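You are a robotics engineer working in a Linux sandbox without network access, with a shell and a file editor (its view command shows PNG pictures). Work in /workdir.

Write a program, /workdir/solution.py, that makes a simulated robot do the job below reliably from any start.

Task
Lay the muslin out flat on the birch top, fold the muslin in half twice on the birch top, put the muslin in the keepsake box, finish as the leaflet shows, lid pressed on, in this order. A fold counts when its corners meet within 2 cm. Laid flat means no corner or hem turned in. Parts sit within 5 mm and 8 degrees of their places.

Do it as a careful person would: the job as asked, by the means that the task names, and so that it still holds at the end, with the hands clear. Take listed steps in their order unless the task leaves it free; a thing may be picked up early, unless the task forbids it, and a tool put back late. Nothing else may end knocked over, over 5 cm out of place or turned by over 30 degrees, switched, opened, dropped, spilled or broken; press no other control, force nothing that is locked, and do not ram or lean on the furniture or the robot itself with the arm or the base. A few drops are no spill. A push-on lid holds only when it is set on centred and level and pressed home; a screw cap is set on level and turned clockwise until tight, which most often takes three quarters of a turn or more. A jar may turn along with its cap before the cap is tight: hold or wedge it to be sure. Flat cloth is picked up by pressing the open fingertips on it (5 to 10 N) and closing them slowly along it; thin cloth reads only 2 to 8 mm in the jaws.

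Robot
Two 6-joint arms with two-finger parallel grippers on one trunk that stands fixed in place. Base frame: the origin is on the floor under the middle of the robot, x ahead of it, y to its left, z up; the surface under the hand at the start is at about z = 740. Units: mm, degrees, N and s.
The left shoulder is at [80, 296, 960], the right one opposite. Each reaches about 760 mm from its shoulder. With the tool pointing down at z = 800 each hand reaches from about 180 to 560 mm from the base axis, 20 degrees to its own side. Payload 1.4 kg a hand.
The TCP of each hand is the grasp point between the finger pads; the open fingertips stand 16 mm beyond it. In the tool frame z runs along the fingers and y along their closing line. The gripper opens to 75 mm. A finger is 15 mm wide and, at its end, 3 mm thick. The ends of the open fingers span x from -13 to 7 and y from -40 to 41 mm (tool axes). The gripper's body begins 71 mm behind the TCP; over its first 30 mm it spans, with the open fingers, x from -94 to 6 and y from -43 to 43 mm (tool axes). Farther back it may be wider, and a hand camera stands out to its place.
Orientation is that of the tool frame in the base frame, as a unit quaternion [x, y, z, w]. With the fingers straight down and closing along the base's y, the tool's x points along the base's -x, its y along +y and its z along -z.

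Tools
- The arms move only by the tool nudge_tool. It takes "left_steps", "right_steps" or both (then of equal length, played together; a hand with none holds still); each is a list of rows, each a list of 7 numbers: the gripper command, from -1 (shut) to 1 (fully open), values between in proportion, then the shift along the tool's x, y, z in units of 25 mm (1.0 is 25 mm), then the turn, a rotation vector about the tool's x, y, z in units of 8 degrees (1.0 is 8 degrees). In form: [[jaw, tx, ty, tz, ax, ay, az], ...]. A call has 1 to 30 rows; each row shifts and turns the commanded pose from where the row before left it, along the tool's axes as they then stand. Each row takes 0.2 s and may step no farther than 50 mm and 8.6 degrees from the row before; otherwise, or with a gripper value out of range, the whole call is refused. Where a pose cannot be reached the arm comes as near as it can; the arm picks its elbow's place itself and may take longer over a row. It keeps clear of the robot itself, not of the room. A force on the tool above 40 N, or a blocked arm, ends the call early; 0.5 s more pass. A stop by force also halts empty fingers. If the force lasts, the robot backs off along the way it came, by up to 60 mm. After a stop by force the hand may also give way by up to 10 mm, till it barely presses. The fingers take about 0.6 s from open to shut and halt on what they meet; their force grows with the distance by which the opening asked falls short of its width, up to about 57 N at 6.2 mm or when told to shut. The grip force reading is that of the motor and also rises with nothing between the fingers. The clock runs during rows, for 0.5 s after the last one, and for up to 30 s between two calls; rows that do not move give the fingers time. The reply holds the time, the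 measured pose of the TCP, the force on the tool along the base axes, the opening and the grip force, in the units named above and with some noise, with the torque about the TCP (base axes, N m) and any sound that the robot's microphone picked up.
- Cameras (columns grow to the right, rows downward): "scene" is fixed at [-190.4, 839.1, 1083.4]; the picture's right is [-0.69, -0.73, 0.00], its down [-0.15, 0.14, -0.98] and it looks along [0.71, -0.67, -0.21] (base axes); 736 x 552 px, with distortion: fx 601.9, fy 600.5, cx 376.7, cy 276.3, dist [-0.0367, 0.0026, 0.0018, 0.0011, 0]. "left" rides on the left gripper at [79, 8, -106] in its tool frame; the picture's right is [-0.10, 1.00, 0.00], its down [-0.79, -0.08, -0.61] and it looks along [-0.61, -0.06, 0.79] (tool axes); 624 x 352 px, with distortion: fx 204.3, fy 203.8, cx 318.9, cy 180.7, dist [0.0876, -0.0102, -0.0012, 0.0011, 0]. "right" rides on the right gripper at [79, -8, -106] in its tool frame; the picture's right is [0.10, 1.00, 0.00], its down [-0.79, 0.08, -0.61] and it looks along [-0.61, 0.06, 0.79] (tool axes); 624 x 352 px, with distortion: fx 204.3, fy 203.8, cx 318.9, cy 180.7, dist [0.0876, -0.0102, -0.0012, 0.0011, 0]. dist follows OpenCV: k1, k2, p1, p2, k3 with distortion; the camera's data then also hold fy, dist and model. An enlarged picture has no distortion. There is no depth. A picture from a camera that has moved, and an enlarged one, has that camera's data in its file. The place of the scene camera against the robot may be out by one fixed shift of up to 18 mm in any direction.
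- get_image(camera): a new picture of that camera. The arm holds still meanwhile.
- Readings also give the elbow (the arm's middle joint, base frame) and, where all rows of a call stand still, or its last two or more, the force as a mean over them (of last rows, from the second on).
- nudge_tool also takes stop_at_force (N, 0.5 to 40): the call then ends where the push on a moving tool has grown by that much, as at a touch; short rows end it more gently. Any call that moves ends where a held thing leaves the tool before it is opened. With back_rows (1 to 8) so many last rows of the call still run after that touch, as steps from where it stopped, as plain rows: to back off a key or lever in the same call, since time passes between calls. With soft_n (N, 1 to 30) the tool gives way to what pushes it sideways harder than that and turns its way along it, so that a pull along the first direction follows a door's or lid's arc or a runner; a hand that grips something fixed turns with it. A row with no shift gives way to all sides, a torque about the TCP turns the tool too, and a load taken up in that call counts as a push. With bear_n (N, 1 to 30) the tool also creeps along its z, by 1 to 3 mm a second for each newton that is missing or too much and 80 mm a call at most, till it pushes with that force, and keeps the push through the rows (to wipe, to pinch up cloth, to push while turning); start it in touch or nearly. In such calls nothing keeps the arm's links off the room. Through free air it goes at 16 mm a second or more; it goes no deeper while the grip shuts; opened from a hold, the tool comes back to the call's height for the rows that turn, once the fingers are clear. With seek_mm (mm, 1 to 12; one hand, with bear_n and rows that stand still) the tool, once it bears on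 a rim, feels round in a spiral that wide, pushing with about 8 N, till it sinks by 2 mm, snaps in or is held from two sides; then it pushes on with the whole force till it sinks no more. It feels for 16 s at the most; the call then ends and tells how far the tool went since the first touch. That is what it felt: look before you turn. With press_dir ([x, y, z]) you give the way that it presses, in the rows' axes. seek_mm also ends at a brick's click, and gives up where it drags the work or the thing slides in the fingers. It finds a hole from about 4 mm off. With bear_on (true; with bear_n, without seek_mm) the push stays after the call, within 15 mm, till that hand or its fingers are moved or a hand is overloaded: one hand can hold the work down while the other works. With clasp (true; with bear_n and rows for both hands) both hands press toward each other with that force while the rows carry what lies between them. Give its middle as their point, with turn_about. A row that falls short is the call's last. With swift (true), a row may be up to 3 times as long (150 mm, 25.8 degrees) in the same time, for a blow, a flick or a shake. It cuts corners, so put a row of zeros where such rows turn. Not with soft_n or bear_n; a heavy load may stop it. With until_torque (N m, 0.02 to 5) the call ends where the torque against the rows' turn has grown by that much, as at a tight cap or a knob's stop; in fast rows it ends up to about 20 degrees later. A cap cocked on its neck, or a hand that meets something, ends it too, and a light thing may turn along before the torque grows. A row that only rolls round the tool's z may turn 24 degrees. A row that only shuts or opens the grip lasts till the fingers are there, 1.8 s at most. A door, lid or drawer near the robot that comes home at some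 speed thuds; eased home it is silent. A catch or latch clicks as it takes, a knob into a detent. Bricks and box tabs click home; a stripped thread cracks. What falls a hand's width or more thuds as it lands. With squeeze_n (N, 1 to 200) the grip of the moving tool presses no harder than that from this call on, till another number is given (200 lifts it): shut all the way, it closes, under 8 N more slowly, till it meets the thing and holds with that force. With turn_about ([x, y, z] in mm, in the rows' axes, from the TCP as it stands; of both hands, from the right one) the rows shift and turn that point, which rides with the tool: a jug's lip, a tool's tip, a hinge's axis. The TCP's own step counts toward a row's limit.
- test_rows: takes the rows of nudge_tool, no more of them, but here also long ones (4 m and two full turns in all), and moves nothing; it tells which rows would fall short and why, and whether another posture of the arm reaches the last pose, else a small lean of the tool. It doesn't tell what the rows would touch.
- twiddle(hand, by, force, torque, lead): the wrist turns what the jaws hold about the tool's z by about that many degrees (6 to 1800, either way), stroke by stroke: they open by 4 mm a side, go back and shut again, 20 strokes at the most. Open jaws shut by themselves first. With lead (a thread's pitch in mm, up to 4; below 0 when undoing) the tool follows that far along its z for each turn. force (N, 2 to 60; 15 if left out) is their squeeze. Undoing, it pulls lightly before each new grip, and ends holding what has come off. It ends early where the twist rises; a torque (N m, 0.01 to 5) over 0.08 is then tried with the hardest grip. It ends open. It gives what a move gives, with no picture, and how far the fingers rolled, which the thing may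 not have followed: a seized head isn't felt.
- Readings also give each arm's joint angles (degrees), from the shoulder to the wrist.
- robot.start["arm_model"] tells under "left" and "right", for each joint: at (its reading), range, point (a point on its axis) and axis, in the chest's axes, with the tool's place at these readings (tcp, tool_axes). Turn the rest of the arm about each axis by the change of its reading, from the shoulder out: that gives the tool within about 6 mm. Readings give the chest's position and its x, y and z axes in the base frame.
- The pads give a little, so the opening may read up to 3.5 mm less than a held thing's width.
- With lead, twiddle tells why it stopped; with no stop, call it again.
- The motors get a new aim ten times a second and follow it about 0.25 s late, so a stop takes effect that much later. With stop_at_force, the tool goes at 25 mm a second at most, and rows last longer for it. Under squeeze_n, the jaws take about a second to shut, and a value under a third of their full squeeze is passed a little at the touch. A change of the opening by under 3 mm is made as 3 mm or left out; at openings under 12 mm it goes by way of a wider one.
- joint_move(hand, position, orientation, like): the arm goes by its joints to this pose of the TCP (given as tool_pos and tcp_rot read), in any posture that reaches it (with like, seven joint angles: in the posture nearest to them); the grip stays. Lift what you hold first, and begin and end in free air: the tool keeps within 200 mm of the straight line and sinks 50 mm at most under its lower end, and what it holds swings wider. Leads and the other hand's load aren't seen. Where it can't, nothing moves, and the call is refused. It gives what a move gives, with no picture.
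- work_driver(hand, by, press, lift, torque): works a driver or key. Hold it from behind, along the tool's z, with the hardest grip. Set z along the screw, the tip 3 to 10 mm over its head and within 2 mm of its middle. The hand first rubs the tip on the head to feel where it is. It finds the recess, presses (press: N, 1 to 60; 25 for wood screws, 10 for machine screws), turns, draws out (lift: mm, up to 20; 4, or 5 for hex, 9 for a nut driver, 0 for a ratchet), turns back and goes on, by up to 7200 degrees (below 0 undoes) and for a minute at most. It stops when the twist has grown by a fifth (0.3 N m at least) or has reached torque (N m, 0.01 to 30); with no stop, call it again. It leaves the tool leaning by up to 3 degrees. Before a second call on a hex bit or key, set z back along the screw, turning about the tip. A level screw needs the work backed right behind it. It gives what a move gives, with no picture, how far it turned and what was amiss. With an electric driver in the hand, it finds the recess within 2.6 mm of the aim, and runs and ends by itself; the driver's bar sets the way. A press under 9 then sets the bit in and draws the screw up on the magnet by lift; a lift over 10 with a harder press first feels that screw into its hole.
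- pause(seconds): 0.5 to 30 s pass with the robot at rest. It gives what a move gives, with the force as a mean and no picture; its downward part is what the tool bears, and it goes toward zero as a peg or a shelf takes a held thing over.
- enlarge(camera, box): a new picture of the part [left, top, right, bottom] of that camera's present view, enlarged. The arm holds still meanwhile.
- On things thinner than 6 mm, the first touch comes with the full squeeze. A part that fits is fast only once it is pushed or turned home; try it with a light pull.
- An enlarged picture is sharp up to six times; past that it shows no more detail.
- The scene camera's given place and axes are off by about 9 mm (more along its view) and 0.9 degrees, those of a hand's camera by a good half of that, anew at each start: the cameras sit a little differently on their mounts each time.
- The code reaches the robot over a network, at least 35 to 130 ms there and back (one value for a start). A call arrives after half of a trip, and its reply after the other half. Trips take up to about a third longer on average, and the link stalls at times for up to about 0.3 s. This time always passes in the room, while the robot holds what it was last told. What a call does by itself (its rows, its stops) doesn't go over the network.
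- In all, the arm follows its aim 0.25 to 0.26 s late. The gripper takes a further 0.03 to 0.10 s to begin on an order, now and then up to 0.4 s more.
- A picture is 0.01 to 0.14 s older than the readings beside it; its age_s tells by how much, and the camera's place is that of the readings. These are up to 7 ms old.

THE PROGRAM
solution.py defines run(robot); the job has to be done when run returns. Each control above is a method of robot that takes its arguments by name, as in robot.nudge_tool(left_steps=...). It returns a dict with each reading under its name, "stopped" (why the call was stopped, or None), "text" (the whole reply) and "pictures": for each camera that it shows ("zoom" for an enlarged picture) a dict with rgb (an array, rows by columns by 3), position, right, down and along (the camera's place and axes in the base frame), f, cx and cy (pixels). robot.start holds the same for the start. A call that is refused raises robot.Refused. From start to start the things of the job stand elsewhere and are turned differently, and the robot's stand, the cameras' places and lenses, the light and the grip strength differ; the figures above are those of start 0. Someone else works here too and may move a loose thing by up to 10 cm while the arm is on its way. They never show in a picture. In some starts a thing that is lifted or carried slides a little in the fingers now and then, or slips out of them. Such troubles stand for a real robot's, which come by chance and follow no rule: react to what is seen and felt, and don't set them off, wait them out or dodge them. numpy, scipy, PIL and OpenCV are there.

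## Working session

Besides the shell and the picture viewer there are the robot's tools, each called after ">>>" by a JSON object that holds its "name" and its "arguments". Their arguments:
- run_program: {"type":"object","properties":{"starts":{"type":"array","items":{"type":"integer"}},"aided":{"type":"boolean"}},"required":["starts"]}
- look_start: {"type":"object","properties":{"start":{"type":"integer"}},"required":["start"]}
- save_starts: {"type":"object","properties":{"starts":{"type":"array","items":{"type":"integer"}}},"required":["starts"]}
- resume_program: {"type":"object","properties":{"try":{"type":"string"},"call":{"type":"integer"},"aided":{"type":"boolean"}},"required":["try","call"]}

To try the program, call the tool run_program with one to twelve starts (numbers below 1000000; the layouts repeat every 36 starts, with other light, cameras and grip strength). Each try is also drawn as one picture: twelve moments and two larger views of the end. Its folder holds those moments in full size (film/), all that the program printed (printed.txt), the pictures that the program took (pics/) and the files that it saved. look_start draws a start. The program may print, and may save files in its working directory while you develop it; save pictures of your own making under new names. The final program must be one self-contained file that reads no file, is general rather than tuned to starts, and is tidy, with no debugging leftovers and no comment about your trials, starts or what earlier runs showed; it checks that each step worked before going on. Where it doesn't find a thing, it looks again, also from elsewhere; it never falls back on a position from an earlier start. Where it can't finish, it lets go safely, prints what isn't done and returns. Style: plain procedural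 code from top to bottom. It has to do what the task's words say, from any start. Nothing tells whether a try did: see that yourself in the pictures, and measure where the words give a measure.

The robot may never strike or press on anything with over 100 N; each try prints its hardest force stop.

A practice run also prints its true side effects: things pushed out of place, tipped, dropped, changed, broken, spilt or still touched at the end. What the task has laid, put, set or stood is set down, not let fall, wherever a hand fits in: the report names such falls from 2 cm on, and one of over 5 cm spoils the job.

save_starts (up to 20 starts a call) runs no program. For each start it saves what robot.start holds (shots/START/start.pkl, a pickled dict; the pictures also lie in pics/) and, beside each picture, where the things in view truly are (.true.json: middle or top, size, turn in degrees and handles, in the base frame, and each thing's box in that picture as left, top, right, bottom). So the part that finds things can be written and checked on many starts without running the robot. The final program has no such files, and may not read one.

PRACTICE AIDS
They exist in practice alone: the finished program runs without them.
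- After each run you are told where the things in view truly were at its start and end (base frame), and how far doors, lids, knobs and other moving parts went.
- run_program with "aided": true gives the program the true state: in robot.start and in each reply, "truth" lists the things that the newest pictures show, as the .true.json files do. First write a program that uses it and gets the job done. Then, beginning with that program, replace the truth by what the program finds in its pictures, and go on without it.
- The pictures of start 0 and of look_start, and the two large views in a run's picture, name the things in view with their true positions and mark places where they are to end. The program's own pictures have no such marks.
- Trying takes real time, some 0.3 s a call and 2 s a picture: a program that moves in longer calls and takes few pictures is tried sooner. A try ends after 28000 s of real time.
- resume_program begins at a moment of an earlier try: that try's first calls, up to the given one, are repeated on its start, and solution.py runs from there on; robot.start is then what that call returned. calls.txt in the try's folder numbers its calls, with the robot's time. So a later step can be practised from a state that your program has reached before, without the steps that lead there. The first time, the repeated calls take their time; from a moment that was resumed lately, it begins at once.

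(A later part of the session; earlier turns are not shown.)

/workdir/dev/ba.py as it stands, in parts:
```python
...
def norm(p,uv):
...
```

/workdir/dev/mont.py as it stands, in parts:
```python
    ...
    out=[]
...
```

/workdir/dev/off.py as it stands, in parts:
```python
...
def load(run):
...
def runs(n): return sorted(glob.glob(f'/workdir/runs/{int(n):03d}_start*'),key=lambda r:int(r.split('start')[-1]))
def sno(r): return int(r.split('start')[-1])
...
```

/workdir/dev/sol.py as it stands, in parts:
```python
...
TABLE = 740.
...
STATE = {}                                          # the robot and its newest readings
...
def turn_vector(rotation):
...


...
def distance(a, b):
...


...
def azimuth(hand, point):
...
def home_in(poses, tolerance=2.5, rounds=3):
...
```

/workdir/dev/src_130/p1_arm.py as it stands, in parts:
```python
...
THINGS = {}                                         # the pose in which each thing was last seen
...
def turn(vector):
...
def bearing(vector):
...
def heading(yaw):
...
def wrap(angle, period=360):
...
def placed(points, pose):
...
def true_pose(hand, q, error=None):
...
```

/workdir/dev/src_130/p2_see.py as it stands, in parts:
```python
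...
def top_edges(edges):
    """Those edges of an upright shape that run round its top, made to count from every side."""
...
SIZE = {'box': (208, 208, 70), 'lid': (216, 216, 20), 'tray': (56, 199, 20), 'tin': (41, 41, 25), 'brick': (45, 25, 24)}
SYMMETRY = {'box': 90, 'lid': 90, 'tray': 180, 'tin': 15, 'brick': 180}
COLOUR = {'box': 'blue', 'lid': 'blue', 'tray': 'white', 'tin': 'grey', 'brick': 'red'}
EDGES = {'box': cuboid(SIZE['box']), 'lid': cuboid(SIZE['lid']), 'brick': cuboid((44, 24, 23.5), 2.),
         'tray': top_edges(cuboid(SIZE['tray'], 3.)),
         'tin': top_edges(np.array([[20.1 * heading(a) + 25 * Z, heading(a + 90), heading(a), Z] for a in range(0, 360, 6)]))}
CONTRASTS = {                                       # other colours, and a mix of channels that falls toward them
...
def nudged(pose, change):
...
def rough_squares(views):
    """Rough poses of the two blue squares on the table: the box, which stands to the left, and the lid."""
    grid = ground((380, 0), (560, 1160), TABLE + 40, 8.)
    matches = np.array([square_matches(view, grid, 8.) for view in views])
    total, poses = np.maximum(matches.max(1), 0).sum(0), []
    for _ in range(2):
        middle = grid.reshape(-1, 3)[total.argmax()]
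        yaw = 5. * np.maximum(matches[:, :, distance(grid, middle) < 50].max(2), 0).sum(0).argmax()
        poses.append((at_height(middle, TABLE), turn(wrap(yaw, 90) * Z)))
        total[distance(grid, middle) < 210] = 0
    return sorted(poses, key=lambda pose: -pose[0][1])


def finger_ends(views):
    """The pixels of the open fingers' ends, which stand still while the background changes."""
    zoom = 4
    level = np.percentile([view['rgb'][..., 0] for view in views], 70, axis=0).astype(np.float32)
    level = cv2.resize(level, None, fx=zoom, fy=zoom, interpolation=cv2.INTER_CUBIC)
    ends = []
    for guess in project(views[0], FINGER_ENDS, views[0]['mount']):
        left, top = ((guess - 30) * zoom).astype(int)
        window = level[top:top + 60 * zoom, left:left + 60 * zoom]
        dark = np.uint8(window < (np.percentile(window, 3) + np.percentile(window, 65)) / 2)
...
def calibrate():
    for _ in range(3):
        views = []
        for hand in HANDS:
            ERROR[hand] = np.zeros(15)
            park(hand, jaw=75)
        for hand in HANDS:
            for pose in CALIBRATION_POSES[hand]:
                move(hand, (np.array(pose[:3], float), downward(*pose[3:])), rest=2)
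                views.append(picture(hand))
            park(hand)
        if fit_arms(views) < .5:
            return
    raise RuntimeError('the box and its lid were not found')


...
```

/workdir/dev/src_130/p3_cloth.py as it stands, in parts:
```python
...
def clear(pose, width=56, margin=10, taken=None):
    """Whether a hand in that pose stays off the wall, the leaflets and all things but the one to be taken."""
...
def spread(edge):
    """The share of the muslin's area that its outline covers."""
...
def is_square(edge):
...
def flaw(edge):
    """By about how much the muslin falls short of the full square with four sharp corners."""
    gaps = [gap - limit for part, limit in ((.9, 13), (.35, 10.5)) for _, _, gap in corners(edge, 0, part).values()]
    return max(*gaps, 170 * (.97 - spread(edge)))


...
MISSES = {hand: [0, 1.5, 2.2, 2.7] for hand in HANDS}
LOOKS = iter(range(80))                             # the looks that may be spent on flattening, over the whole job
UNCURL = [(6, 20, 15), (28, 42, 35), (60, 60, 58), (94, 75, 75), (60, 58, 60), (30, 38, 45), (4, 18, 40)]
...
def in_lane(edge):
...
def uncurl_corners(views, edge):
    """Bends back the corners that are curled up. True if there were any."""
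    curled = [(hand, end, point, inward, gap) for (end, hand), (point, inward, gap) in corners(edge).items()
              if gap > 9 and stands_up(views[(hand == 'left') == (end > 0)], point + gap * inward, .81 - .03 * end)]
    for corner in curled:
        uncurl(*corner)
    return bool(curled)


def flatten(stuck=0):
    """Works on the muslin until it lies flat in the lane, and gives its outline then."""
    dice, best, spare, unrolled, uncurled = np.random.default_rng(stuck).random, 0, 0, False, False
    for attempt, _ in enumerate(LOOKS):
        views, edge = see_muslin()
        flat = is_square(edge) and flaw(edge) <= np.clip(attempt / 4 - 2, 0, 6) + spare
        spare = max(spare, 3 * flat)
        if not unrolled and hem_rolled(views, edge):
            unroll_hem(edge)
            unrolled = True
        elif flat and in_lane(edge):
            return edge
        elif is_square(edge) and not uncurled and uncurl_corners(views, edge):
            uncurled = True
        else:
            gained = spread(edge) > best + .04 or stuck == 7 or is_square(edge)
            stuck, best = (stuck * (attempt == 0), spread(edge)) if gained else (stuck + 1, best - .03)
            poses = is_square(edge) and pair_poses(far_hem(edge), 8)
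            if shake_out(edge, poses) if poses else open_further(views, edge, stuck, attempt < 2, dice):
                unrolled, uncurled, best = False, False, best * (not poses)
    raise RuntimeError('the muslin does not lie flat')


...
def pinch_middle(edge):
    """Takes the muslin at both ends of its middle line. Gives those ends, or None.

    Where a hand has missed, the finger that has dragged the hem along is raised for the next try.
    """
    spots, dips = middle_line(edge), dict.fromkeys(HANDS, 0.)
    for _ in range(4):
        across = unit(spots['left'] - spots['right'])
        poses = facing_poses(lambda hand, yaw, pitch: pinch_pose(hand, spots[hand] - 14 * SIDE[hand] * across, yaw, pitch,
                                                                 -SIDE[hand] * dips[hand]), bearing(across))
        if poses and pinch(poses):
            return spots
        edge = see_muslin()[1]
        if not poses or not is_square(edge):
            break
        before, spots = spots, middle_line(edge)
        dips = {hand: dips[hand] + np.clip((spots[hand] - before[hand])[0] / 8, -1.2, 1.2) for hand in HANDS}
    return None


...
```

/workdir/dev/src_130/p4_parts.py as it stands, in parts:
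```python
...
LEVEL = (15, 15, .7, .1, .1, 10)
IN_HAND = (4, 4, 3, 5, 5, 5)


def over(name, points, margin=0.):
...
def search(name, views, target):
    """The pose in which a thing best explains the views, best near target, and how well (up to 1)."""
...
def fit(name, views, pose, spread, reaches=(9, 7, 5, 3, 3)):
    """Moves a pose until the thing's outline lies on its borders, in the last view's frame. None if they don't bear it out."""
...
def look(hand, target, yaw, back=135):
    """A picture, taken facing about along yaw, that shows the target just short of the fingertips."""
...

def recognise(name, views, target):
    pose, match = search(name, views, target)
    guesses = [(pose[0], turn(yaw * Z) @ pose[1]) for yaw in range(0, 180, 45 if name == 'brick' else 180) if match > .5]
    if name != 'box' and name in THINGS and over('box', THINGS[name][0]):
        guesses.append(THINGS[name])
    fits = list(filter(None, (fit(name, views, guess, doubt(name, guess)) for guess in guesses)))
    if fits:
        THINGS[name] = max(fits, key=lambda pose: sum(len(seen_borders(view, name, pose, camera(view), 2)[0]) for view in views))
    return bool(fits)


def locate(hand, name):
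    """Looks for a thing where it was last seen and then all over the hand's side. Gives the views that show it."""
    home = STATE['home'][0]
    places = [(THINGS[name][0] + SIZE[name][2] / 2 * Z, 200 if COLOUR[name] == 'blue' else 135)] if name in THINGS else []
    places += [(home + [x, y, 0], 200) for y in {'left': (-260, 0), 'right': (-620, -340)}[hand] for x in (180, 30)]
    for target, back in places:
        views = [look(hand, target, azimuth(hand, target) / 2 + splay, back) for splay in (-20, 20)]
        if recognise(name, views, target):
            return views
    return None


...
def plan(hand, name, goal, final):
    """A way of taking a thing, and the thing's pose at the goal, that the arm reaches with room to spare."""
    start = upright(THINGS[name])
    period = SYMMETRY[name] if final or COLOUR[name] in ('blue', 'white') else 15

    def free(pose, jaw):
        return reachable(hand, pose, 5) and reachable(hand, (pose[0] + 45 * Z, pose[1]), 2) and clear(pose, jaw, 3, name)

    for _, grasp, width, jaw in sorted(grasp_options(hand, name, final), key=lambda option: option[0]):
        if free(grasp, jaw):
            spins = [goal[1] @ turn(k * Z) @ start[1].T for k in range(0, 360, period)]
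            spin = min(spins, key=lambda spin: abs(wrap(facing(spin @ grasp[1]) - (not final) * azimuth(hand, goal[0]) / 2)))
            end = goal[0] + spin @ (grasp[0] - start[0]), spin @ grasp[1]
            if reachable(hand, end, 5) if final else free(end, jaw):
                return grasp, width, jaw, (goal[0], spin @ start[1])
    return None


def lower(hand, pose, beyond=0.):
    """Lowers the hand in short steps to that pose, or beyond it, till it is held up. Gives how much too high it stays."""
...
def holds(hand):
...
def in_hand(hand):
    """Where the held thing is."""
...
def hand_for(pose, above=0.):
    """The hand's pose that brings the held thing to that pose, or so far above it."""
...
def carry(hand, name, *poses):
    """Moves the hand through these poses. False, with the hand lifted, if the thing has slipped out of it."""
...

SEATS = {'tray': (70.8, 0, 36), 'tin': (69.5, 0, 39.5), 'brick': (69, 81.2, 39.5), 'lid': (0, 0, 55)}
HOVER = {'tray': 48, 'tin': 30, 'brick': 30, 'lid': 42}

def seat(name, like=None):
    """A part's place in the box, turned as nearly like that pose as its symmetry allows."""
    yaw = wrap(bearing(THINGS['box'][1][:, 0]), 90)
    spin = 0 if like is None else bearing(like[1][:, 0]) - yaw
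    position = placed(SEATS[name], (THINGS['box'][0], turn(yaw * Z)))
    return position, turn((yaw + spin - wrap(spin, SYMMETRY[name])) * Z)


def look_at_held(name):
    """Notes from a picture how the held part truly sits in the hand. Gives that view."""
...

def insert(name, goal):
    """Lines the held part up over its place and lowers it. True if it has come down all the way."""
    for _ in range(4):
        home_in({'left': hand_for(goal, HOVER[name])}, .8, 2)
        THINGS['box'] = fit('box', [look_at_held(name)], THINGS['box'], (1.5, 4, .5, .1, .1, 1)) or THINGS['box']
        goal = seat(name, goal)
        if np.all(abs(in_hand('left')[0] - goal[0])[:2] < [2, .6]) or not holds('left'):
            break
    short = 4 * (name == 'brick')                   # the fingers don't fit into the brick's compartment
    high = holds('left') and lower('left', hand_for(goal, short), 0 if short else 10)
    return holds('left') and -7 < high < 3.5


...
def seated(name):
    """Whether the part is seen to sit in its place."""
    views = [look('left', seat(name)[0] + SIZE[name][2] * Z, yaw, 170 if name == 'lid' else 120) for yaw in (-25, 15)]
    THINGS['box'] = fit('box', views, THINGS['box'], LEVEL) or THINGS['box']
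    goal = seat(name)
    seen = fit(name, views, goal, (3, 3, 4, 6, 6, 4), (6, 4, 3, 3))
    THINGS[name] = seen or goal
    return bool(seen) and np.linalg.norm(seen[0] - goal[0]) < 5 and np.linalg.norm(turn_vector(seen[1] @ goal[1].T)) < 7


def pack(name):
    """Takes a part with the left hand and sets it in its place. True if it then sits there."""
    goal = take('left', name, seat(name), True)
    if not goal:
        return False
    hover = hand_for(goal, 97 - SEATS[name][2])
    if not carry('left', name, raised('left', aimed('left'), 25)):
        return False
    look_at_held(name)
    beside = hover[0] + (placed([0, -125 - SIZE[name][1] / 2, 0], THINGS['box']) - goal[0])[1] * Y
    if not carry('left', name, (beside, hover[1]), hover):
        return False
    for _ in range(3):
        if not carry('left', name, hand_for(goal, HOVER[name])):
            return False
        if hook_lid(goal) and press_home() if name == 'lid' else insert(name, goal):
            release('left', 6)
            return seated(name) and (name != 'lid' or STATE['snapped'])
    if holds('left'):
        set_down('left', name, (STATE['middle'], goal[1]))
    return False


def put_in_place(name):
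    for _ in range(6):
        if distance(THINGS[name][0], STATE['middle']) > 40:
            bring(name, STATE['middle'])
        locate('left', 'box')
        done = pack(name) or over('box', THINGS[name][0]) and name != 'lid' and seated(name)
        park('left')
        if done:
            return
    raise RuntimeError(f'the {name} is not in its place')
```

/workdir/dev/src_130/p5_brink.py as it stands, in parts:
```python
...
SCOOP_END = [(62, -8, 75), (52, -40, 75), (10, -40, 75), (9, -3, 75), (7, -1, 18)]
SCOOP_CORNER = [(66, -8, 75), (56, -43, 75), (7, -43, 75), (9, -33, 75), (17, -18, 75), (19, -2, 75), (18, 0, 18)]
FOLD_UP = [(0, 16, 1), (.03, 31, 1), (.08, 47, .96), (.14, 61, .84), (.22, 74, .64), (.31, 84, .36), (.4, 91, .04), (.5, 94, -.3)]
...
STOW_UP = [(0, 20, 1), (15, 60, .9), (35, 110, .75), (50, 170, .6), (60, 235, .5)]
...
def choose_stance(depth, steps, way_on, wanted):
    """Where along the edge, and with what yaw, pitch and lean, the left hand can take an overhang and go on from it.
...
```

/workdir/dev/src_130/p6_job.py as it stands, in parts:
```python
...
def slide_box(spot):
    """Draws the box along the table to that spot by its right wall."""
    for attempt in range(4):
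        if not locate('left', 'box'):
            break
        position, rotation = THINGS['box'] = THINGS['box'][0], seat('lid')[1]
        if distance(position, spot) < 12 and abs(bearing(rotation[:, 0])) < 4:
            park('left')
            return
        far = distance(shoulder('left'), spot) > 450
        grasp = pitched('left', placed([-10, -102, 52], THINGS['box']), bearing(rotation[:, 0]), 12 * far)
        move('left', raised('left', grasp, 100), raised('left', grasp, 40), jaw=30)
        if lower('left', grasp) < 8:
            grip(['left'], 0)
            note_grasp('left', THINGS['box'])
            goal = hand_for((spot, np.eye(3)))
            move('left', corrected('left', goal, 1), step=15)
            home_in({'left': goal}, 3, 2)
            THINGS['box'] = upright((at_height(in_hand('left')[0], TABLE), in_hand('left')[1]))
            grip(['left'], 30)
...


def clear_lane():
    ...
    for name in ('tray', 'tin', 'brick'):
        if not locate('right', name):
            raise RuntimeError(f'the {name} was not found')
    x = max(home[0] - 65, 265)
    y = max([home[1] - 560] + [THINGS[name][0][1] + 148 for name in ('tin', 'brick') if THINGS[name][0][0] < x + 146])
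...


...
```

```bash
cd /workdir/dev; cat > t126.py <<'E'
from off import *
N={'tray':'little tray','tin':'tooth tin','brick':'toy brick'}; ims=[]
for s,name,t0,t1 in ((89,'tray',755,875),(74,'brick',840,895),(89,'brick',1020,1060),(92,'tin',995,1105)):
    V=load(f'../runs/130_start{s}'); print(s,name)
    for v in V:
        if 'look_at_held' in v['tag'] and t0<v['t']<t1:
            T=v['truth']; THINGS.update(v['things']); t=T[N[name]]; b=T['keepsake box']; tc=np.array(t['centre']); bc=np.array(b['centre'])
            box=fit('box',[v],THINGS['box'],(1.5,4,.5,.1,.1,1)); be=(box or THINGS['box'])[0]+35*Z-bc
            p=fit(name,[v],(tc-SIZE[name][2]/2*Z+be,turn((wrap(t['yaw']+90,180))*Z)),IN_HAND)
            print('  ',v['call'],round(v['t']),v['tag'][-3],'true',tc-bc,'yaw',t['yaw'],b['yaw'],'tilt',t['tilt'],'tray',np.array(T['little tray']['centre'])-bc,'box err',be,box is not None,'part err',p and placed(SIZE[name][2]/2*Z,p)-tc-be,p and round(wrap(bearing(p[1][:,0])-t['yaw']-90,180),1), 'hand',true_pose('left',v['joints'])[0])
E
python3 t126.py; grep -nE "^(60[3-9]|61[0-3])\b" ../runs/130_start89/calls.txt | cut -c1-300
```

```text
89 tray
   595 761 g true [  -9. -233.  -11.] yaw -89.0 -89.0 tilt 2 tray [  -9. -233.  -11.] box err [-0.4  0.7  0.4] True part err [-1.5 -0.9  0.7] -0.5 hand [305.5  86.8 777.5]
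   601 768 g true [70.  1. 57.] yaw -89.0 -89.0 tilt 0 tray [70.  1. 57.] box err [-0.9  1.9 -0. ] True part err [-0.1 -0.6 -0. ] -0.2 hand [384.9 322.1 844.4]
   616 780 g true [72.  1. 62.] yaw -89.0 -89.0 tilt 18 tray [72.  1. 62.] box err [0.1 0.9 0. ] True part err [ 1.5 -0.7  0.9] -0.3 hand [386.4 321.3 848.3]
   619 782 g true [73. -3. 59.] yaw -86.0 -89.0 tilt 7 tray [73. -3. 59.] box err [0.1 0.8 0.6] True part err [-1.5 -1.3  0.4] -0.7 hand [388.6 315.7 847.3]
   622 784 g true [73.  1. 58.] yaw -89.0 -89.0 tilt 1 tray [73.  1. 58.] box err [0.1 1.6 1. ] True part err [-2.7 -0.5  0. ] -0.3 hand [389.1 322.  846.3]
   630 791 g true [72.  1. 58.] yaw -89.0 -89.0 tilt 1 tray [72.  1. 58.] box err [0.1 1.3 1.2] True part err [-1.9 -1.   0.5] -0.5 hand [388.8 321.5 847. ]
   632 792 g true [73.  1. 59.] yaw -89.0 -89.0 tilt 1 tray [73.  1. 59.] box err [0.1 2.  1.4] True part err [-1.6 -0.8  0.1] -0.5 hand [389.9 321.9 848.1]
   633 792 g true [73.  1. 59.] yaw -89.0 -89.0 tilt 1 tray [73.  1. 59.] box err [0.1 2.  1.6] True part err [-1.6 -0.9 -0. ] -0.5 hand [389.9 321.9 848.1]
   636 793 g true [74.  1. 62.] yaw -89.0 -89.0 tilt 1 tray [74.  1. 62.] box err [0.1 2.3 1.6] True part err [-1.8 -0.7 -0.8] -0.2 hand [390.9 322.4 850.3]
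   694 849 g true [  -7. -312.  -14.] yaw -89.0 -89.0 tilt 2 tray [  -7. -312.  -14.] box err [1.1 2.2 0.3] True part err [-2.1 -2.1  1.1] -0.0 hand [306.9   8.3 774.2]
   700 856 g true [69.  2. 57.] yaw -90.0 -89.0 tilt 1 tray [69.  2. 57.] box err [-0.7  2.1 -0.2] True part err [-0.3 -0.6  0.1] 0.5 hand [382.5 323.7 844.3]
   703 857 g true [70.  2. 57.] yaw -89.0 -89.0 tilt 1 tray [70.  2. 57.] box err [-0.7  2.  -0. ] True part err [-0.3 -1.   0.3] -0.5 hand [383.9 323.3 844.5]
74 brick
   648 843 g true [ -29. -312.  -16.] yaw -60.0 -90.0 tilt 2 tray [69.  2. 11.] box err [0.4 2.2 0.8] True part err [-0.7 -2.8 -0.7] -1.2 hand [347.3   6.7 778.7]
   654 852 g true [69. 83. 45.] yaw -89.0 -90.0 tilt 2 tray [69.  2. 11.] box err [-2.8  2.9 -0.3] True part err [ 1.  -1.6 -0.6] -1.5 hand [443.8 403.3 838.1]
   663 859 g true [68. 83. 46.] yaw -89.0 -90.0 tilt 3 tray [69.  2. 11.] box err [-2.2  2.1 -0.5] True part err [ 1.9 -1.1  0.4] -1.1 hand [443.6 402.5 840.3]
   666 861 g true [67. 83. 47.] yaw -89.0 -90.0 tilt 3 tray [69.  2. 11.] box err [-1.8  1.9 -0.6] True part err [ 1.2 -1.3  0.1] -1.1 hand [442.2 401.8 840.8]
   669 863 g true [67. 83. 47.] yaw -89.0 -90.0 tilt 4 tray [69.  2. 11.] box err [-1.7  1.5 -0.7] True part err [ 1.5 -2.   0.2] -1.3 hand [442.3 400.8 840.4]
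   686 877 g true [70. 82. 49.] yaw -89.0 -89.0 tilt 3 tray [69.  2. 11.] box err [-1.1  2.9 -0.8] True part err [ 0.1 -1.3  0.3] -1.5 hand [441.3 401.8 842.8]
   689 879 g true [68. 81. 45.] yaw -88.0 -89.0 tilt 3 tray [69.  2. 11.] box err [-1.2  3.3 -1. ] True part err [ 1.1 -0.5  0.6] -1.4 hand [439.9 401.9 839.4]
   692 880 g true [67. 85. 46.] yaw -88.0 -89.0 tilt 3 tray [69.  2. 11.] box err [-1.2  2.4 -0.9] True part err [ 1.1 -0.8  0.6] -1.1 hand [439.2 405.1 840.2]
   694 882 g true [67. 85. 46.] yaw -88.0 -89.0 tilt 3 tray [69.  2. 11.] box err [-1.6  2.  -1. ] True part err [ 1.2 -1.1  0.5] -1.3 hand [439.2 403.4 840.1]
89 brick
   882 1028 g true [  -7. -309.  -13.] yaw -60.0 -89.0 tilt 2 tray [72.  3. 11.] box err [-0.1  2.8  0.4] True part err [ 0.7 -3.1 -0.3] -0.3 hand [315.2  10.3 779.8]
   888 1036 g true [65. 83. 45.] yaw -88.0 -89.0 tilt 4 tray [72.  3. 11.] box err [ 0.7  2.1 -0.3] True part err [-0.4 -0.8  0.5] 0.1 hand [386.4 404.2 836.8]
   891 1038 g true [71. 84. 47.] yaw -89.0 -89.0 tilt 6 tray [72.  3. 11.] box err [ 0.3  1.8 -0.6] True part err [ 0.2 -0.9  1.4] 0.4 hand [392.1 404.5 839.4]
   894 1039 g true [67. 82. 44.] yaw -90.0 -89.0 tilt 6 tray [72.  3. 11.] box err [ 0.5  1.5 -0.7] True part err [ 0.7 -0.8  1.4] 0.3 hand [388.7 403.1 836.3]
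   910 1051 g true [68. 82. 47.] yaw -90.0 -89.0 tilt 7 tray [69.  2. 11.] box err [ 0.7  2.8 -0.8] True part err [-0.3 -0.4  1.6] 0.1 hand [387.5 404.4 839.6]
92 tin
   752 997 g true [ -32. -306.  -18.] yaw -178.0 -89.0 tilt 2 tray [70.  1. 11.] box err [1.2 3.3 0.3] True part err [-1.1 -2.1 -0. ] 0.0 hand [343.4  11.9 775.9]
   758 1004 g true [68.  3. 43.] yaw -177.0 -89.0 tilt 1 tray [70.  1. 11.] box err [ 0.5  2.  -0.2] True part err [-0.4 -0.2  0.9] -0.0 hand [444.1 321.6 835.7]
   761 1006 g true [69.  1. 43.] yaw -177.0 -89.0 tilt 1 tray [70.  1. 11.] box err [ 0.6  1.6 -0.2] True part err [-0.3 -0.6  1.3] -0.0 hand [445.3 318.8 836. ]
   764 1008 g true [72.  0. 44.] yaw -177.0 -89.0 tilt 2 tray [70.  1. 11.] box err [ 0.8  1.8 -0.3] True part err [-1.5 -0.1  1.7] -0.0 hand [447.6 318.1 836.9]
   781 1020 g true [73.  2. 45.] yaw -177.0 -89.0 tilt 3 tray [70.  2. 11.] box err [ 0.8  3.2 -0.4] True part err [-1.  -0.6  1.7] -0.0 hand [448.9 320.7 837.4]
   784 1022 g true [73.  2. 44.] yaw -177.0 -89.0 tilt 3 tray [70.  2. 11.] box err [ 1.   2.3 -0.5] True part err [-0.4 -0.9  1.4] 0.0 hand [448.7 319.7 836.8]
   787 1024 g true [72.  2. 41.] yaw -177.0 -89.0 tilt 4 tray [70.  2. 11.] box err [ 0.9  2.  -0.4] True part err [-1.  -1.   2.1] 0.0 hand [447.6 318.7 833.9]
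   789 1024 g true [74.  2. 42.] yaw -177.0 -89.0 tilt 4 tray [70.  2. 11.] box err [ 1.   1.9 -0.4] True part err [-2.2 -1.   1.8] 0.0 hand [448.8 318.6 834.5]
   799 1032 g true [72.  1. 43.] yaw -177.0 -89.0 tilt 4 tray [70.  2. 11.] box err [ 1.1  3.1 -0.4] True part err [-2.   0.1  2.1] 0.0 hand [447.4 320.4 835.3]
   802 1033 g true [77.  1. 45.] yaw -177.0 -89.0 tilt 5 tray [70.  2. 11.] box err [ 1.   2.9 -0.5] True part err [-0.6 -0.   0.7] 0.0 hand [451.6 320.3 837.8]
   805 1035 g true [76.  1. 43.] yaw -177.0 -89.0 tilt 4 tray [70.  2. 11.] box err [ 0.6  1.9 -0.5] True part err [-2.   0.   1.7] -0.0 hand [450.4 318.9 835. ]
   851 1081 g true [ -30. -307.  -16.] yaw -177.0 -89.0 tilt 3 tray [70.  2. 11.] box err [1.2 3.2 0.3] True part err [-1.  -1.9 -0.4] 0.0 hand [346.8  11.  776.9]
   857 1088 g true [67.  1. 41.] yaw -177.0 -89.0 tilt 2 tray [70.  2. 11.] box err [ 0.1  3.2 -0.2] True part err [ 0.1 -0.2  0.5] 0.0 hand [444.6 321.1 832.9]
   860 1090 g true [70.  2. 45.] yaw -177.0 -89.0 tilt 0 tray [70.  2. 11.] box err [ 0.3  3.  -0.2] True part err [-1.2 -0.3  1.5] 0.0 hand [447.3 321.3 836.9]
   862 1090 g true [70.  2. 45.] yaw -177.0 -89.0 tilt 0 tray [70.  2. 11.] box err [ 0.8  2.5 -0.2] True part err [ 0.1 -0.2  1. ] -0.0 hand [447.9 320.7 837.4]
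   865 1092 g true [70.  2. 45.] yaw -177.0 -89.0 tilt 1 tray [70.  2. 11.] box err [ 0.7  1.5 -0.3] True part err [-0.5 -0.5  0.6] -0.0 hand [447.5 319.6 836.7]
603:603 770.0 s nudge_tool
604:604 771.0 s nudge_tool
605:605 771.9 s nudge_tool
606:606 772.7 s nudge_tool
607:607 773.4 s nudge_tool
608:608 774.2 s nudge_tool
609:609 774.9 s nudge_tool
610:610 775.6 s nudge_tool
611:611 776.4 s nudge_tool
612:612 777.1 s nudge_tool
613:613 778.5 s nudge_tool
```

```bash
cd /workdir/dev; cat > t127.py <<'E'
from off import *
N={'tray':'little tray','tin':'tooth tin','brick':'toy brick'}
EDGES['tin']=top_edges(np.array([[20.6*heading(a)+25*Z,heading(a+90),heading(a),Z] for a in range(0,360,6)]))
def work(r):
    V=load(r); out=[]
    for v in V:
        if 'look_at_held' in v['tag'] and 'insert' in v['tag']:
            T=v['truth']; THINGS.update(v['things']); b=T['keepsake box']; bc=np.array(b['centre'])
            for name in ('tin','brick'):
                t=T.get(N[name])
                if not t or t['centre'][2]<808: continue
                tc=np.array(t['centre']); yc=np.array(T['little tray']['centre'])
                box=fit('box',[v],THINGS['box'],(1.5,4,.5,.1,.1,1)); be=(box or THINGS['box'])[0]+35*Z-bc
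                p=fit(name,[v],(tc-SIZE[name][2]/2*Z+be,turn((wrap(t['yaw']+90,180))*Z)),IN_HAND)
                g=seat('tray'); y=fit('tray',[v],g,(3,3,1,.3,.3,1.5),(6,4,3,3))
                if p is None: continue
                pe=placed(SIZE[name][2]/2*Z,p)-tc
                out.append((name,sno(r),y is not None,*(pe-(g[0]+10*Z-yc)),*(pe-(placed(10*Z,y or g)-yc)),wrap(bearing((y or g)[1][:,0])-T['little tray']['yaw']-90,180)))
    return out
if __name__=='__main__':
    from multiprocessing import Pool
    R=sum(Pool(2).map(work,[r for r in runs(130)+runs(126) if sno(r)!=83]),[])
    for name in ('tin','brick'):
        A=np.array([r[1:] for r in R if r[0]==name],float); print(name,len(A),'fit ok',A[:,1].mean()); np.set_printoptions(precision=2); print(' mean',A[:,2:].mean(0),'\n std ',A[:,2:].std(0),'\n max ',abs(A[:,2:]).max(0))
E
time python3 t127.py
```

```text
tin 74 fit ok 1.0
 mean [-0.27  0.24  0.08 -0.22 -0.23  0.32 -0.22] 
 std  [1.49 1.2  0.71 0.85 0.49 0.63 0.33] 
 max  [4.77 3.23 2.8  2.13 1.42 1.56 0.81]
brick 39 fit ok 1.0
 mean [ 0.78  0.67  0.13  0.58  0.29  0.83 -0.24] 
 std  [1.56 1.37 0.72 0.55 0.53 0.55 0.35] 
 max  [4.06 3.53 1.53 1.65 1.28 1.88 0.8 ]
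real	0m12.590s
user	0m20.471s
sys	0m3.197s
```

```bash
cd /workdir; python3 - <<'E'
def sub(f, pairs):
    s=open(f).read()
    for a,b in pairs:
        assert s.count(a)==1,(f,a,s.count(a))
        s=s.replace(a,b)
    open(f,'w').write(s)
sub('src/p2_see.py',[("20.1 * heading(a)","20.6 * heading(a)")])
sub('src/p3_cloth.py',[
("((.9, 13), (.35, 10.5))","((.9, 10.5), (.35, 9.5))"),
("iter(range(80))","iter(range(60))"),
("if gap > 9 and stands_up","if gap > 8.5 and stands_up"),
("np.random.default_rng(stuck).random, 0, 0, False, False","np.random.default_rng(stuck).random, 0, 0, False, 0"),
("np.clip(attempt / 4 - 2, 0, 6) + spare","np.clip(attempt / 3 - 2, 0, 8) + spare"),
("""        elif flat and in_lane(edge):
            return edge
        elif is_square(edge) and not uncurled and uncurl_corners(views, edge):
            uncurled = True
""","""        elif is_square(edge) and uncurled <= (spread(edge) > .95 and not flat) and uncurl_corners(views, edge):
            uncurled += 1
        elif flat and in_lane(edge):
            return edge
"""),
("unrolled, uncurled, best = False, False, best","unrolled, uncurled, best = False, 0, best"),
])
sub('src/p4_parts.py',[
("""IN_HAND = (4, 4, 3, 5, 5, 5)
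""","""IN_HAND = (4, 4, 3, 5, 5, 5)
GUESSES = {'brick': [(0, 0, 0, 0, 0, yaw) for yaw in range(0, 180, 45)], 'tin': [(x, 0, 0, 0, 0, 0) for x in (0, -12)]}
"""),
("""def recognise(name, views, target):
    pose, match = search(name, views, target)
    guesses = [(pose[0], turn(yaw * Z) @ pose[1]) for yaw in range(0, 180, 45 if name == 'brick' else 180) if match > .5]
    if name""","""def recognise(name, views, pose, match):
    \"\"\"Fits a thing to the views, beginning at about the pose in which it seems to stand. True if they bear it out.\"\"\"
    guesses = [nudged(pose, change) for change in GUESSES.get(name, [np.zeros(6)]) if match > .5]
    if name"""),
("""    home = STATE['home'][0]
    places = [(THINGS[name][0] + SIZE[name][2] / 2 * Z, 200 if COLOUR[name] == 'blue' else 135)] if name in THINGS else []
""","""    home, middle, close = STATE['home'][0], SIZE[name][2] / 2 * Z, 200 if COLOUR[name] == 'blue' else 135
    places = [(THINGS[name][0] + middle, close)] if name in THINGS else []
"""),
("""        views = [look(hand, target, azimuth(hand, target) / 2 + splay, back) for splay in (-20, 20)]
        if recognise(name, views, target):
            return views
    return None
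""","""        for _ in range(2):
            views = [look(hand, target, azimuth(hand, target) / 2 + splay, back) for splay in (-20, 20)]
            pose, match = search(name, views, target)
            if recognise(name, views, pose, match):
                return views
            if match < .35:
                break
            target, back = pose[0] + middle, close
    return None


def find(hand, name):
    views = locate(hand, name)
    if not views:
        raise RuntimeError(f'the {name} was not found')
    return views
"""),
("        if free(grasp, jaw):\n","        if free(grasp, jaw) and clear(grasp, width, 0, name):\n"),
("SEATS = {'tray': (70.8, 0, 36), 'tin': (69.5, 0, 39.5), 'brick': (69, 81.2, 39.5), 'lid': (0, 0, 55)}\n",
 "HOLDER = {'tray': 'box', 'tin': 'tray', 'brick': 'tray', 'lid': 'box'}\nSEATS = {'tray': (70.3, -.3, 36), 'tin': (-1.2, -.2, 3.5), 'brick': (.4, 81, 3.5), 'lid': (0, 0, 55)}\n"),
("""    \"\"\"A part's place in the box, turned as nearly like that pose as its symmetry allows.\"\"\"
    yaw = wrap(bearing(THINGS['box'][1][:, 0]), 90)
    spin = 0 if like is None else bearing(like[1][:, 0]) - yaw
    position = placed(SEATS[name], (THINGS['box'][0], turn(yaw * Z)))
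    return position, turn((yaw + spin - wrap(spin, SYMMETRY[name])) * Z)
""","""    \"\"\"A part's place in its holder, turned as nearly like that pose as its symmetry allows.\"\"\"
    position, rotation = THINGS[HOLDER[name]]
    yaw = wrap(bearing(rotation[:, 0]), 90)
    spin = 0 if like is None else bearing(like[1][:, 0]) - yaw
    return placed(SEATS[name], (position, turn(yaw * Z))), turn((yaw + spin - wrap(spin, SYMMETRY[name])) * Z)


def see_holder(name, views, spread):
    \"\"\"Fits the box to the views, and the tray in it if the part goes there. True if they show the part's holder.\"\"\"
    seen = fit('box', views, THINGS['box'], spread)
    THINGS['box'] = seen or THINGS['box']
    if HOLDER[name] == 'tray':
        seen = fit('tray', views, seat('tray'), (3, 3, 1, .3, .3, 1.5), (6, 4, 3, 3))
        THINGS['tray'] = seen or seat('tray')
    return bool(seen)
"""),
("""def insert(name, goal):
    \"\"\"Lines the held part up over its place and lowers it. True if it has come down all the way.\"\"\"
    for _ in range(4):
        home_in({'left': hand_for(goal, HOVER[name])}, .8, 2)
        THINGS['box'] = fit('box', [look_at_held(name)], THINGS['box'], (1.5, 4, .5, .1, .1, 1)) or THINGS['box']
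        goal = seat(name, goal)
        if np.all(abs(in_hand('left')[0] - goal[0])[:2] < [2, .6]) or not holds('left'):
            break
    short = 4 * (name == 'brick')                   # the fingers don't fit into the brick's compartment
    high = holds('left') and lower('left', hand_for(goal, short), 0 if short else 10)
    return holds('left') and -7 < high < 3.5
""","""def insert(name, goal, aside):
    \"\"\"Lines the held part up over its place, or that far aside, and lowers it. True if it has come down all the way.\"\"\"
    seen = False
    for _ in range(4):
        home_in({'left': hand_for(goal, HOVER[name])}, .8, 2)
        seen |= see_holder(name, [look_at_held(name)], (1.2, 4, .5, .1, .1, 1))
        goal = nudged(seat(name, goal), np.r_[aside, 0, 0, 0, 0])
        if seen and np.all(abs(in_hand('left')[0] - goal[0])[:2] < [1.6, .6]) or not holds('left'):
            break
    short = 4 * (name == 'brick')                   # the fingers don't fit into the brick's compartment
    return seen and holds('left') and -7 < lower('left', hand_for(goal, short), 0 if short else 10) < 5.5 and holds('left')
"""),
("""    THINGS['box'] = fit('box', views, THINGS['box'], LEVEL) or THINGS['box']
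    goal = seat(name)
""","""    see_holder(name, views, LEVEL)
    goal = seat(name)
"""),
("""    return bool(seen) and np.linalg.norm(seen[0] - goal[0]) < 5 and np.linalg.norm(turn_vector(seen[1] @ goal[1].T)) < 7
""","""    return bool(seen) and np.all(abs(seen[0] - goal[0]) < 6) and np.linalg.norm(turn_vector(seen[1] @ goal[1].T)) < 8
"""),
("hover = hand_for(goal, 97 - SEATS[name][2])","hover = hand_for(goal, TABLE + 97 - goal[0][2])"),
("""    for _ in range(3):
        if not carry('left', name, hand_for(goal, HOVER[name])):""","""    for aside in ((0, 0), (-1.2, -.5), (-1.8, .5)):
        if not carry('left', name, hand_for(goal, HOVER[name])):"""),
("else insert(name, goal):","else insert(name, goal, aside):"),
("""        locate('left', 'box')
        done =""","""        see_holder(name, find('left', 'box'), LEVEL)
        done ="""),
])
sub('src/p5_brink.py',[("(7, -43, 75), (9, -33, 75), (17, -18, 75), (19, -2, 75)","(6.5, -43, 75), (7.5, -33, 75), (10, -22, 75), (17, -12, 75), (19, -2, 75)")])
sub('src/p6_job.py',[
("""        if not locate('left', 'box'):
            break
        position""","""        find('left', 'box')
        position"""),
("    for attempt in range(4):\n        find(","    for _ in range(4):\n        find("),
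("""        if not locate('right', name):
            raise RuntimeError(f'the {name} was not found')
""","""        find('right', name)
"""),
("""    if not locate('left', 'box'):
        raise RuntimeError('the box was not found')
""","""    find('left', 'box')
"""),
])
E
bash dev/mk.sh x1 x3 c5 c6 c7 e71; cd dev; cat > t128.py <<'E'
from off import *
import sol
r='../runs/130_start83'; V=load(r); STATE.update(pickle.load(open(r+'/log.pkl','rb'))['state'])
W=[v for v in V if 'locate' in v['tag']][2:]
for i in range(0,len(W),2):
    vs=W[i:i+2]; THINGS.pop('tin',None); pose,m=search('tin',vs,np.array([555,-305,740.])); print(i,pose[0],m,recognise('tin',vs,pose,m),THINGS.get('tin',[0])[0])
THINGS['tin']=np.array([609,-409,745.]),np.eye(3); THINGS['brick']=np.array([493,-388,746.]),turn(173*Z); THINGS['lid']=np.array([310,-240,745.]),np.eye(3); THINGS['tray']=np.array([445,315,776.]),np.eye(3)
w=plan('right','tin',(np.array([350,0,740.]),np.eye(3)),False); print(w and (w[0][0],w[0][1][:,2],w[1:3]))
# the tin in the tray must not be taken
THINGS['tin']=np.array([445,315,779.5]),np.eye(3); print(plan('left','tin',(np.array([350,0,740.]),np.eye(3)),False))
THINGS['tin']=np.array([445,335,796.]),np.eye(3); w=plan('left','tin',(np.array([350,0,740.]),np.eye(3)),False); print(w and (w[0][0],w[0][1][:,2],w[1:3]))
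# stances
for home in ((375,315),(325,315),(275,315),(375,215)):
    STATE['brink']=np.array([*home,740.])+[-145,165,0],turn(30*Z)
    print(home,choose_stance(56, SCOOP_CORNER, [(back, z, -45 * share) for back, z, share in STOW_UP], (55, 26, 12, -52)))
# plans seen in the run
for r in runs(130):
    V=load(r); STATE.update(pickle.load(open(r+'/log.pkl','rb'))['state']); out=[]
    for v in V:
        if v['tag'][-1]=='take' and 'lid' in v['things']:
            THINGS.clear(); THINGS.update(v['things']); p=true_pose(v['hand'],v['joints'])[0]
            name=min(('tray','tin','brick','lid'),key=lambda n:distance(THINGS[n][0],p)); out.append(name[:3]+str(int(plan(v['hand'],name,(STATE['middle'],np.eye(3)),False) is not None)))
    print(sno(r),*out)
E
python3 t128.py
```

```text
0 [ 621.2 -412.3  743. ] 0.5019949674606323 True [ 605.9 -413.1  742.2]
2 [ 621.2 -409.8  743. ] 0.45421719551086426 False 0
4 [ 618.7 -407.3  743. ] 0.6381818056106567 False 0
6 [ 618.7 -404.8  743. ] 0.49176767468452454 False 0
(array([ 602.5, -407.2,  771.5]), array([ 0.4, -0.1, -0.9]), (41, 67))
None
(array([445., 335., 824.]), array([ 0.,  0., -1.]), (41, 67))
(375, 315) (55, 26, 10, -50)
(325, 315) (55, 26, 10, -50)
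(275, 315) (95, 22, 10, -50)
(375, 215) (85, 18, 0, -50)
72 lid1 tra1 tra1 tin1 tin1 bri1 bri1 lid1 lid1
74 lid1 tra1 tra1 tin1 tin1 tin1 bri1 bri1 lid1 lid1
76 lid1 tra1 tra1 tra1 tin1 tin1 bri1 bri1 lid1 lid1
79 lid1 tra1 tra1 tin1 tin1 bri1 bri1 lid1 lid1
81 lid1 lid1 tra1 tra1 tra1 tra1 tin1 tin1 tin0 tin0
83
87 lid1 tra1 tra1 tin1 tin1 bri1 bri1 lid1 lid1
89 lid1 tra1 tra1 tra1 tra1 tin1 tin1 bri1 bri1 lid1 lid1
92 lid1 tra1 tra1 tin1 tin1 tin1 tin0
94 lid1 tra1 tra1 tra1 tin1 tin1 bri1 bri1 lid1 lid1
96 lid1 tra1 tra1 tin1 tin1 bri1 bri1 lid1 lid1
99 lid1 tra1 tra1 tin1 tin1 bri1 bri1 lid1 lid1
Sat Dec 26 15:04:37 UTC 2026
```

```bash
cd /workdir; wc -l solution.py src/*; tail -30 solution.py; python -c "import ast;ast.parse(open('solution.py').read())"
```

```text
  2030 solution.py
   290 src/p1_arm.py
   283 src/p2_see.py
   584 src/p3_cloth.py
   397 src/p4_parts.py
   224 src/p5_brink.py
   114 src/p6_job.py
  3922 total
def closeup(hand, half=50): zoom_at(hand, ends_at(hand) + 8 * Z, half)
def note(hand, hem, u, t):
    c = (ends_at(hand) - hem) @ u; w = opening(hand); R = where(hand)[1]
    say('    ', t, 'outer %.1f inner %.1f w %.1f z %.1f aim-u %.1f aim-z %.1f slope %.1f' % (c - w / 2, c + w / 2, w, ends_at(hand)[2] - 740, (aimed(hand)[0] - where(hand)[0]) @ u, (aimed(hand)[0] - where(hand)[0])[2], np.degrees(np.arcsin((R[:, 1] * np.sign(R[:, 1] @ u))[2]))))
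    if t in ('down', 'up') or t == 'close' and 20 < w < 29: closeup(hand, 70)
def true_corners(): return np.array(DBG['truth']['muslin']['own_corners'], float)
def table_of(r):
    views, edge = r
    if is_square(edge) and 'muslin' in DBG['truth']:
        C = true_corners(); pose, size = rectangle(edge); out = []
        for (end, h), (p, _, gap) in corners(edge).items():
            i = np.argmin(distance(C, p)); out.append('%d:%d,%d,%d(%.0f)' % (i, *np.round((C[i] - p) @ pose[1] * [-end, -SIDE[h], 1]), gap))
        say('   STATE', *out)
logged('see_muslin', table_of)
for n in ('retrieve_muslin', 'drag_muslin', 'unroll_hem', 'uncurl', 'slide_box', 'insert', 'hook_lid', 'press_home'): logged(n)
logged('creases', lambda r, views, edge: say('   creases', r, rectangle(edge)[1]))
logged('take_overhang', lambda r, *a: (say('  take_overhang ->', r, opening('left')), muslin('overhang'), meet('overhang')))
logged('fold_again', lambda r, *a: 'muslin' in DBG['truth'] and fold_error('twice', turn(r[2] * Z)))
logged('seated', lambda r, name: (say('  seated', name, r, off_truth(name)), report(name), meet('seated')))
logged('fit_arms', lambda r, *a: say('  fit_arms', r))
class Late(Exception): pass
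_send = send
def send(rows, **o):
    if STATE['reply']['time_s'] > LIMIT: raise Late()
    return _send(rows, **o)
LIMIT = 1500
def main(robot):
    STATE['reply'] = robot.start
    try: _run(robot)
    except Late: say('LATE')
```

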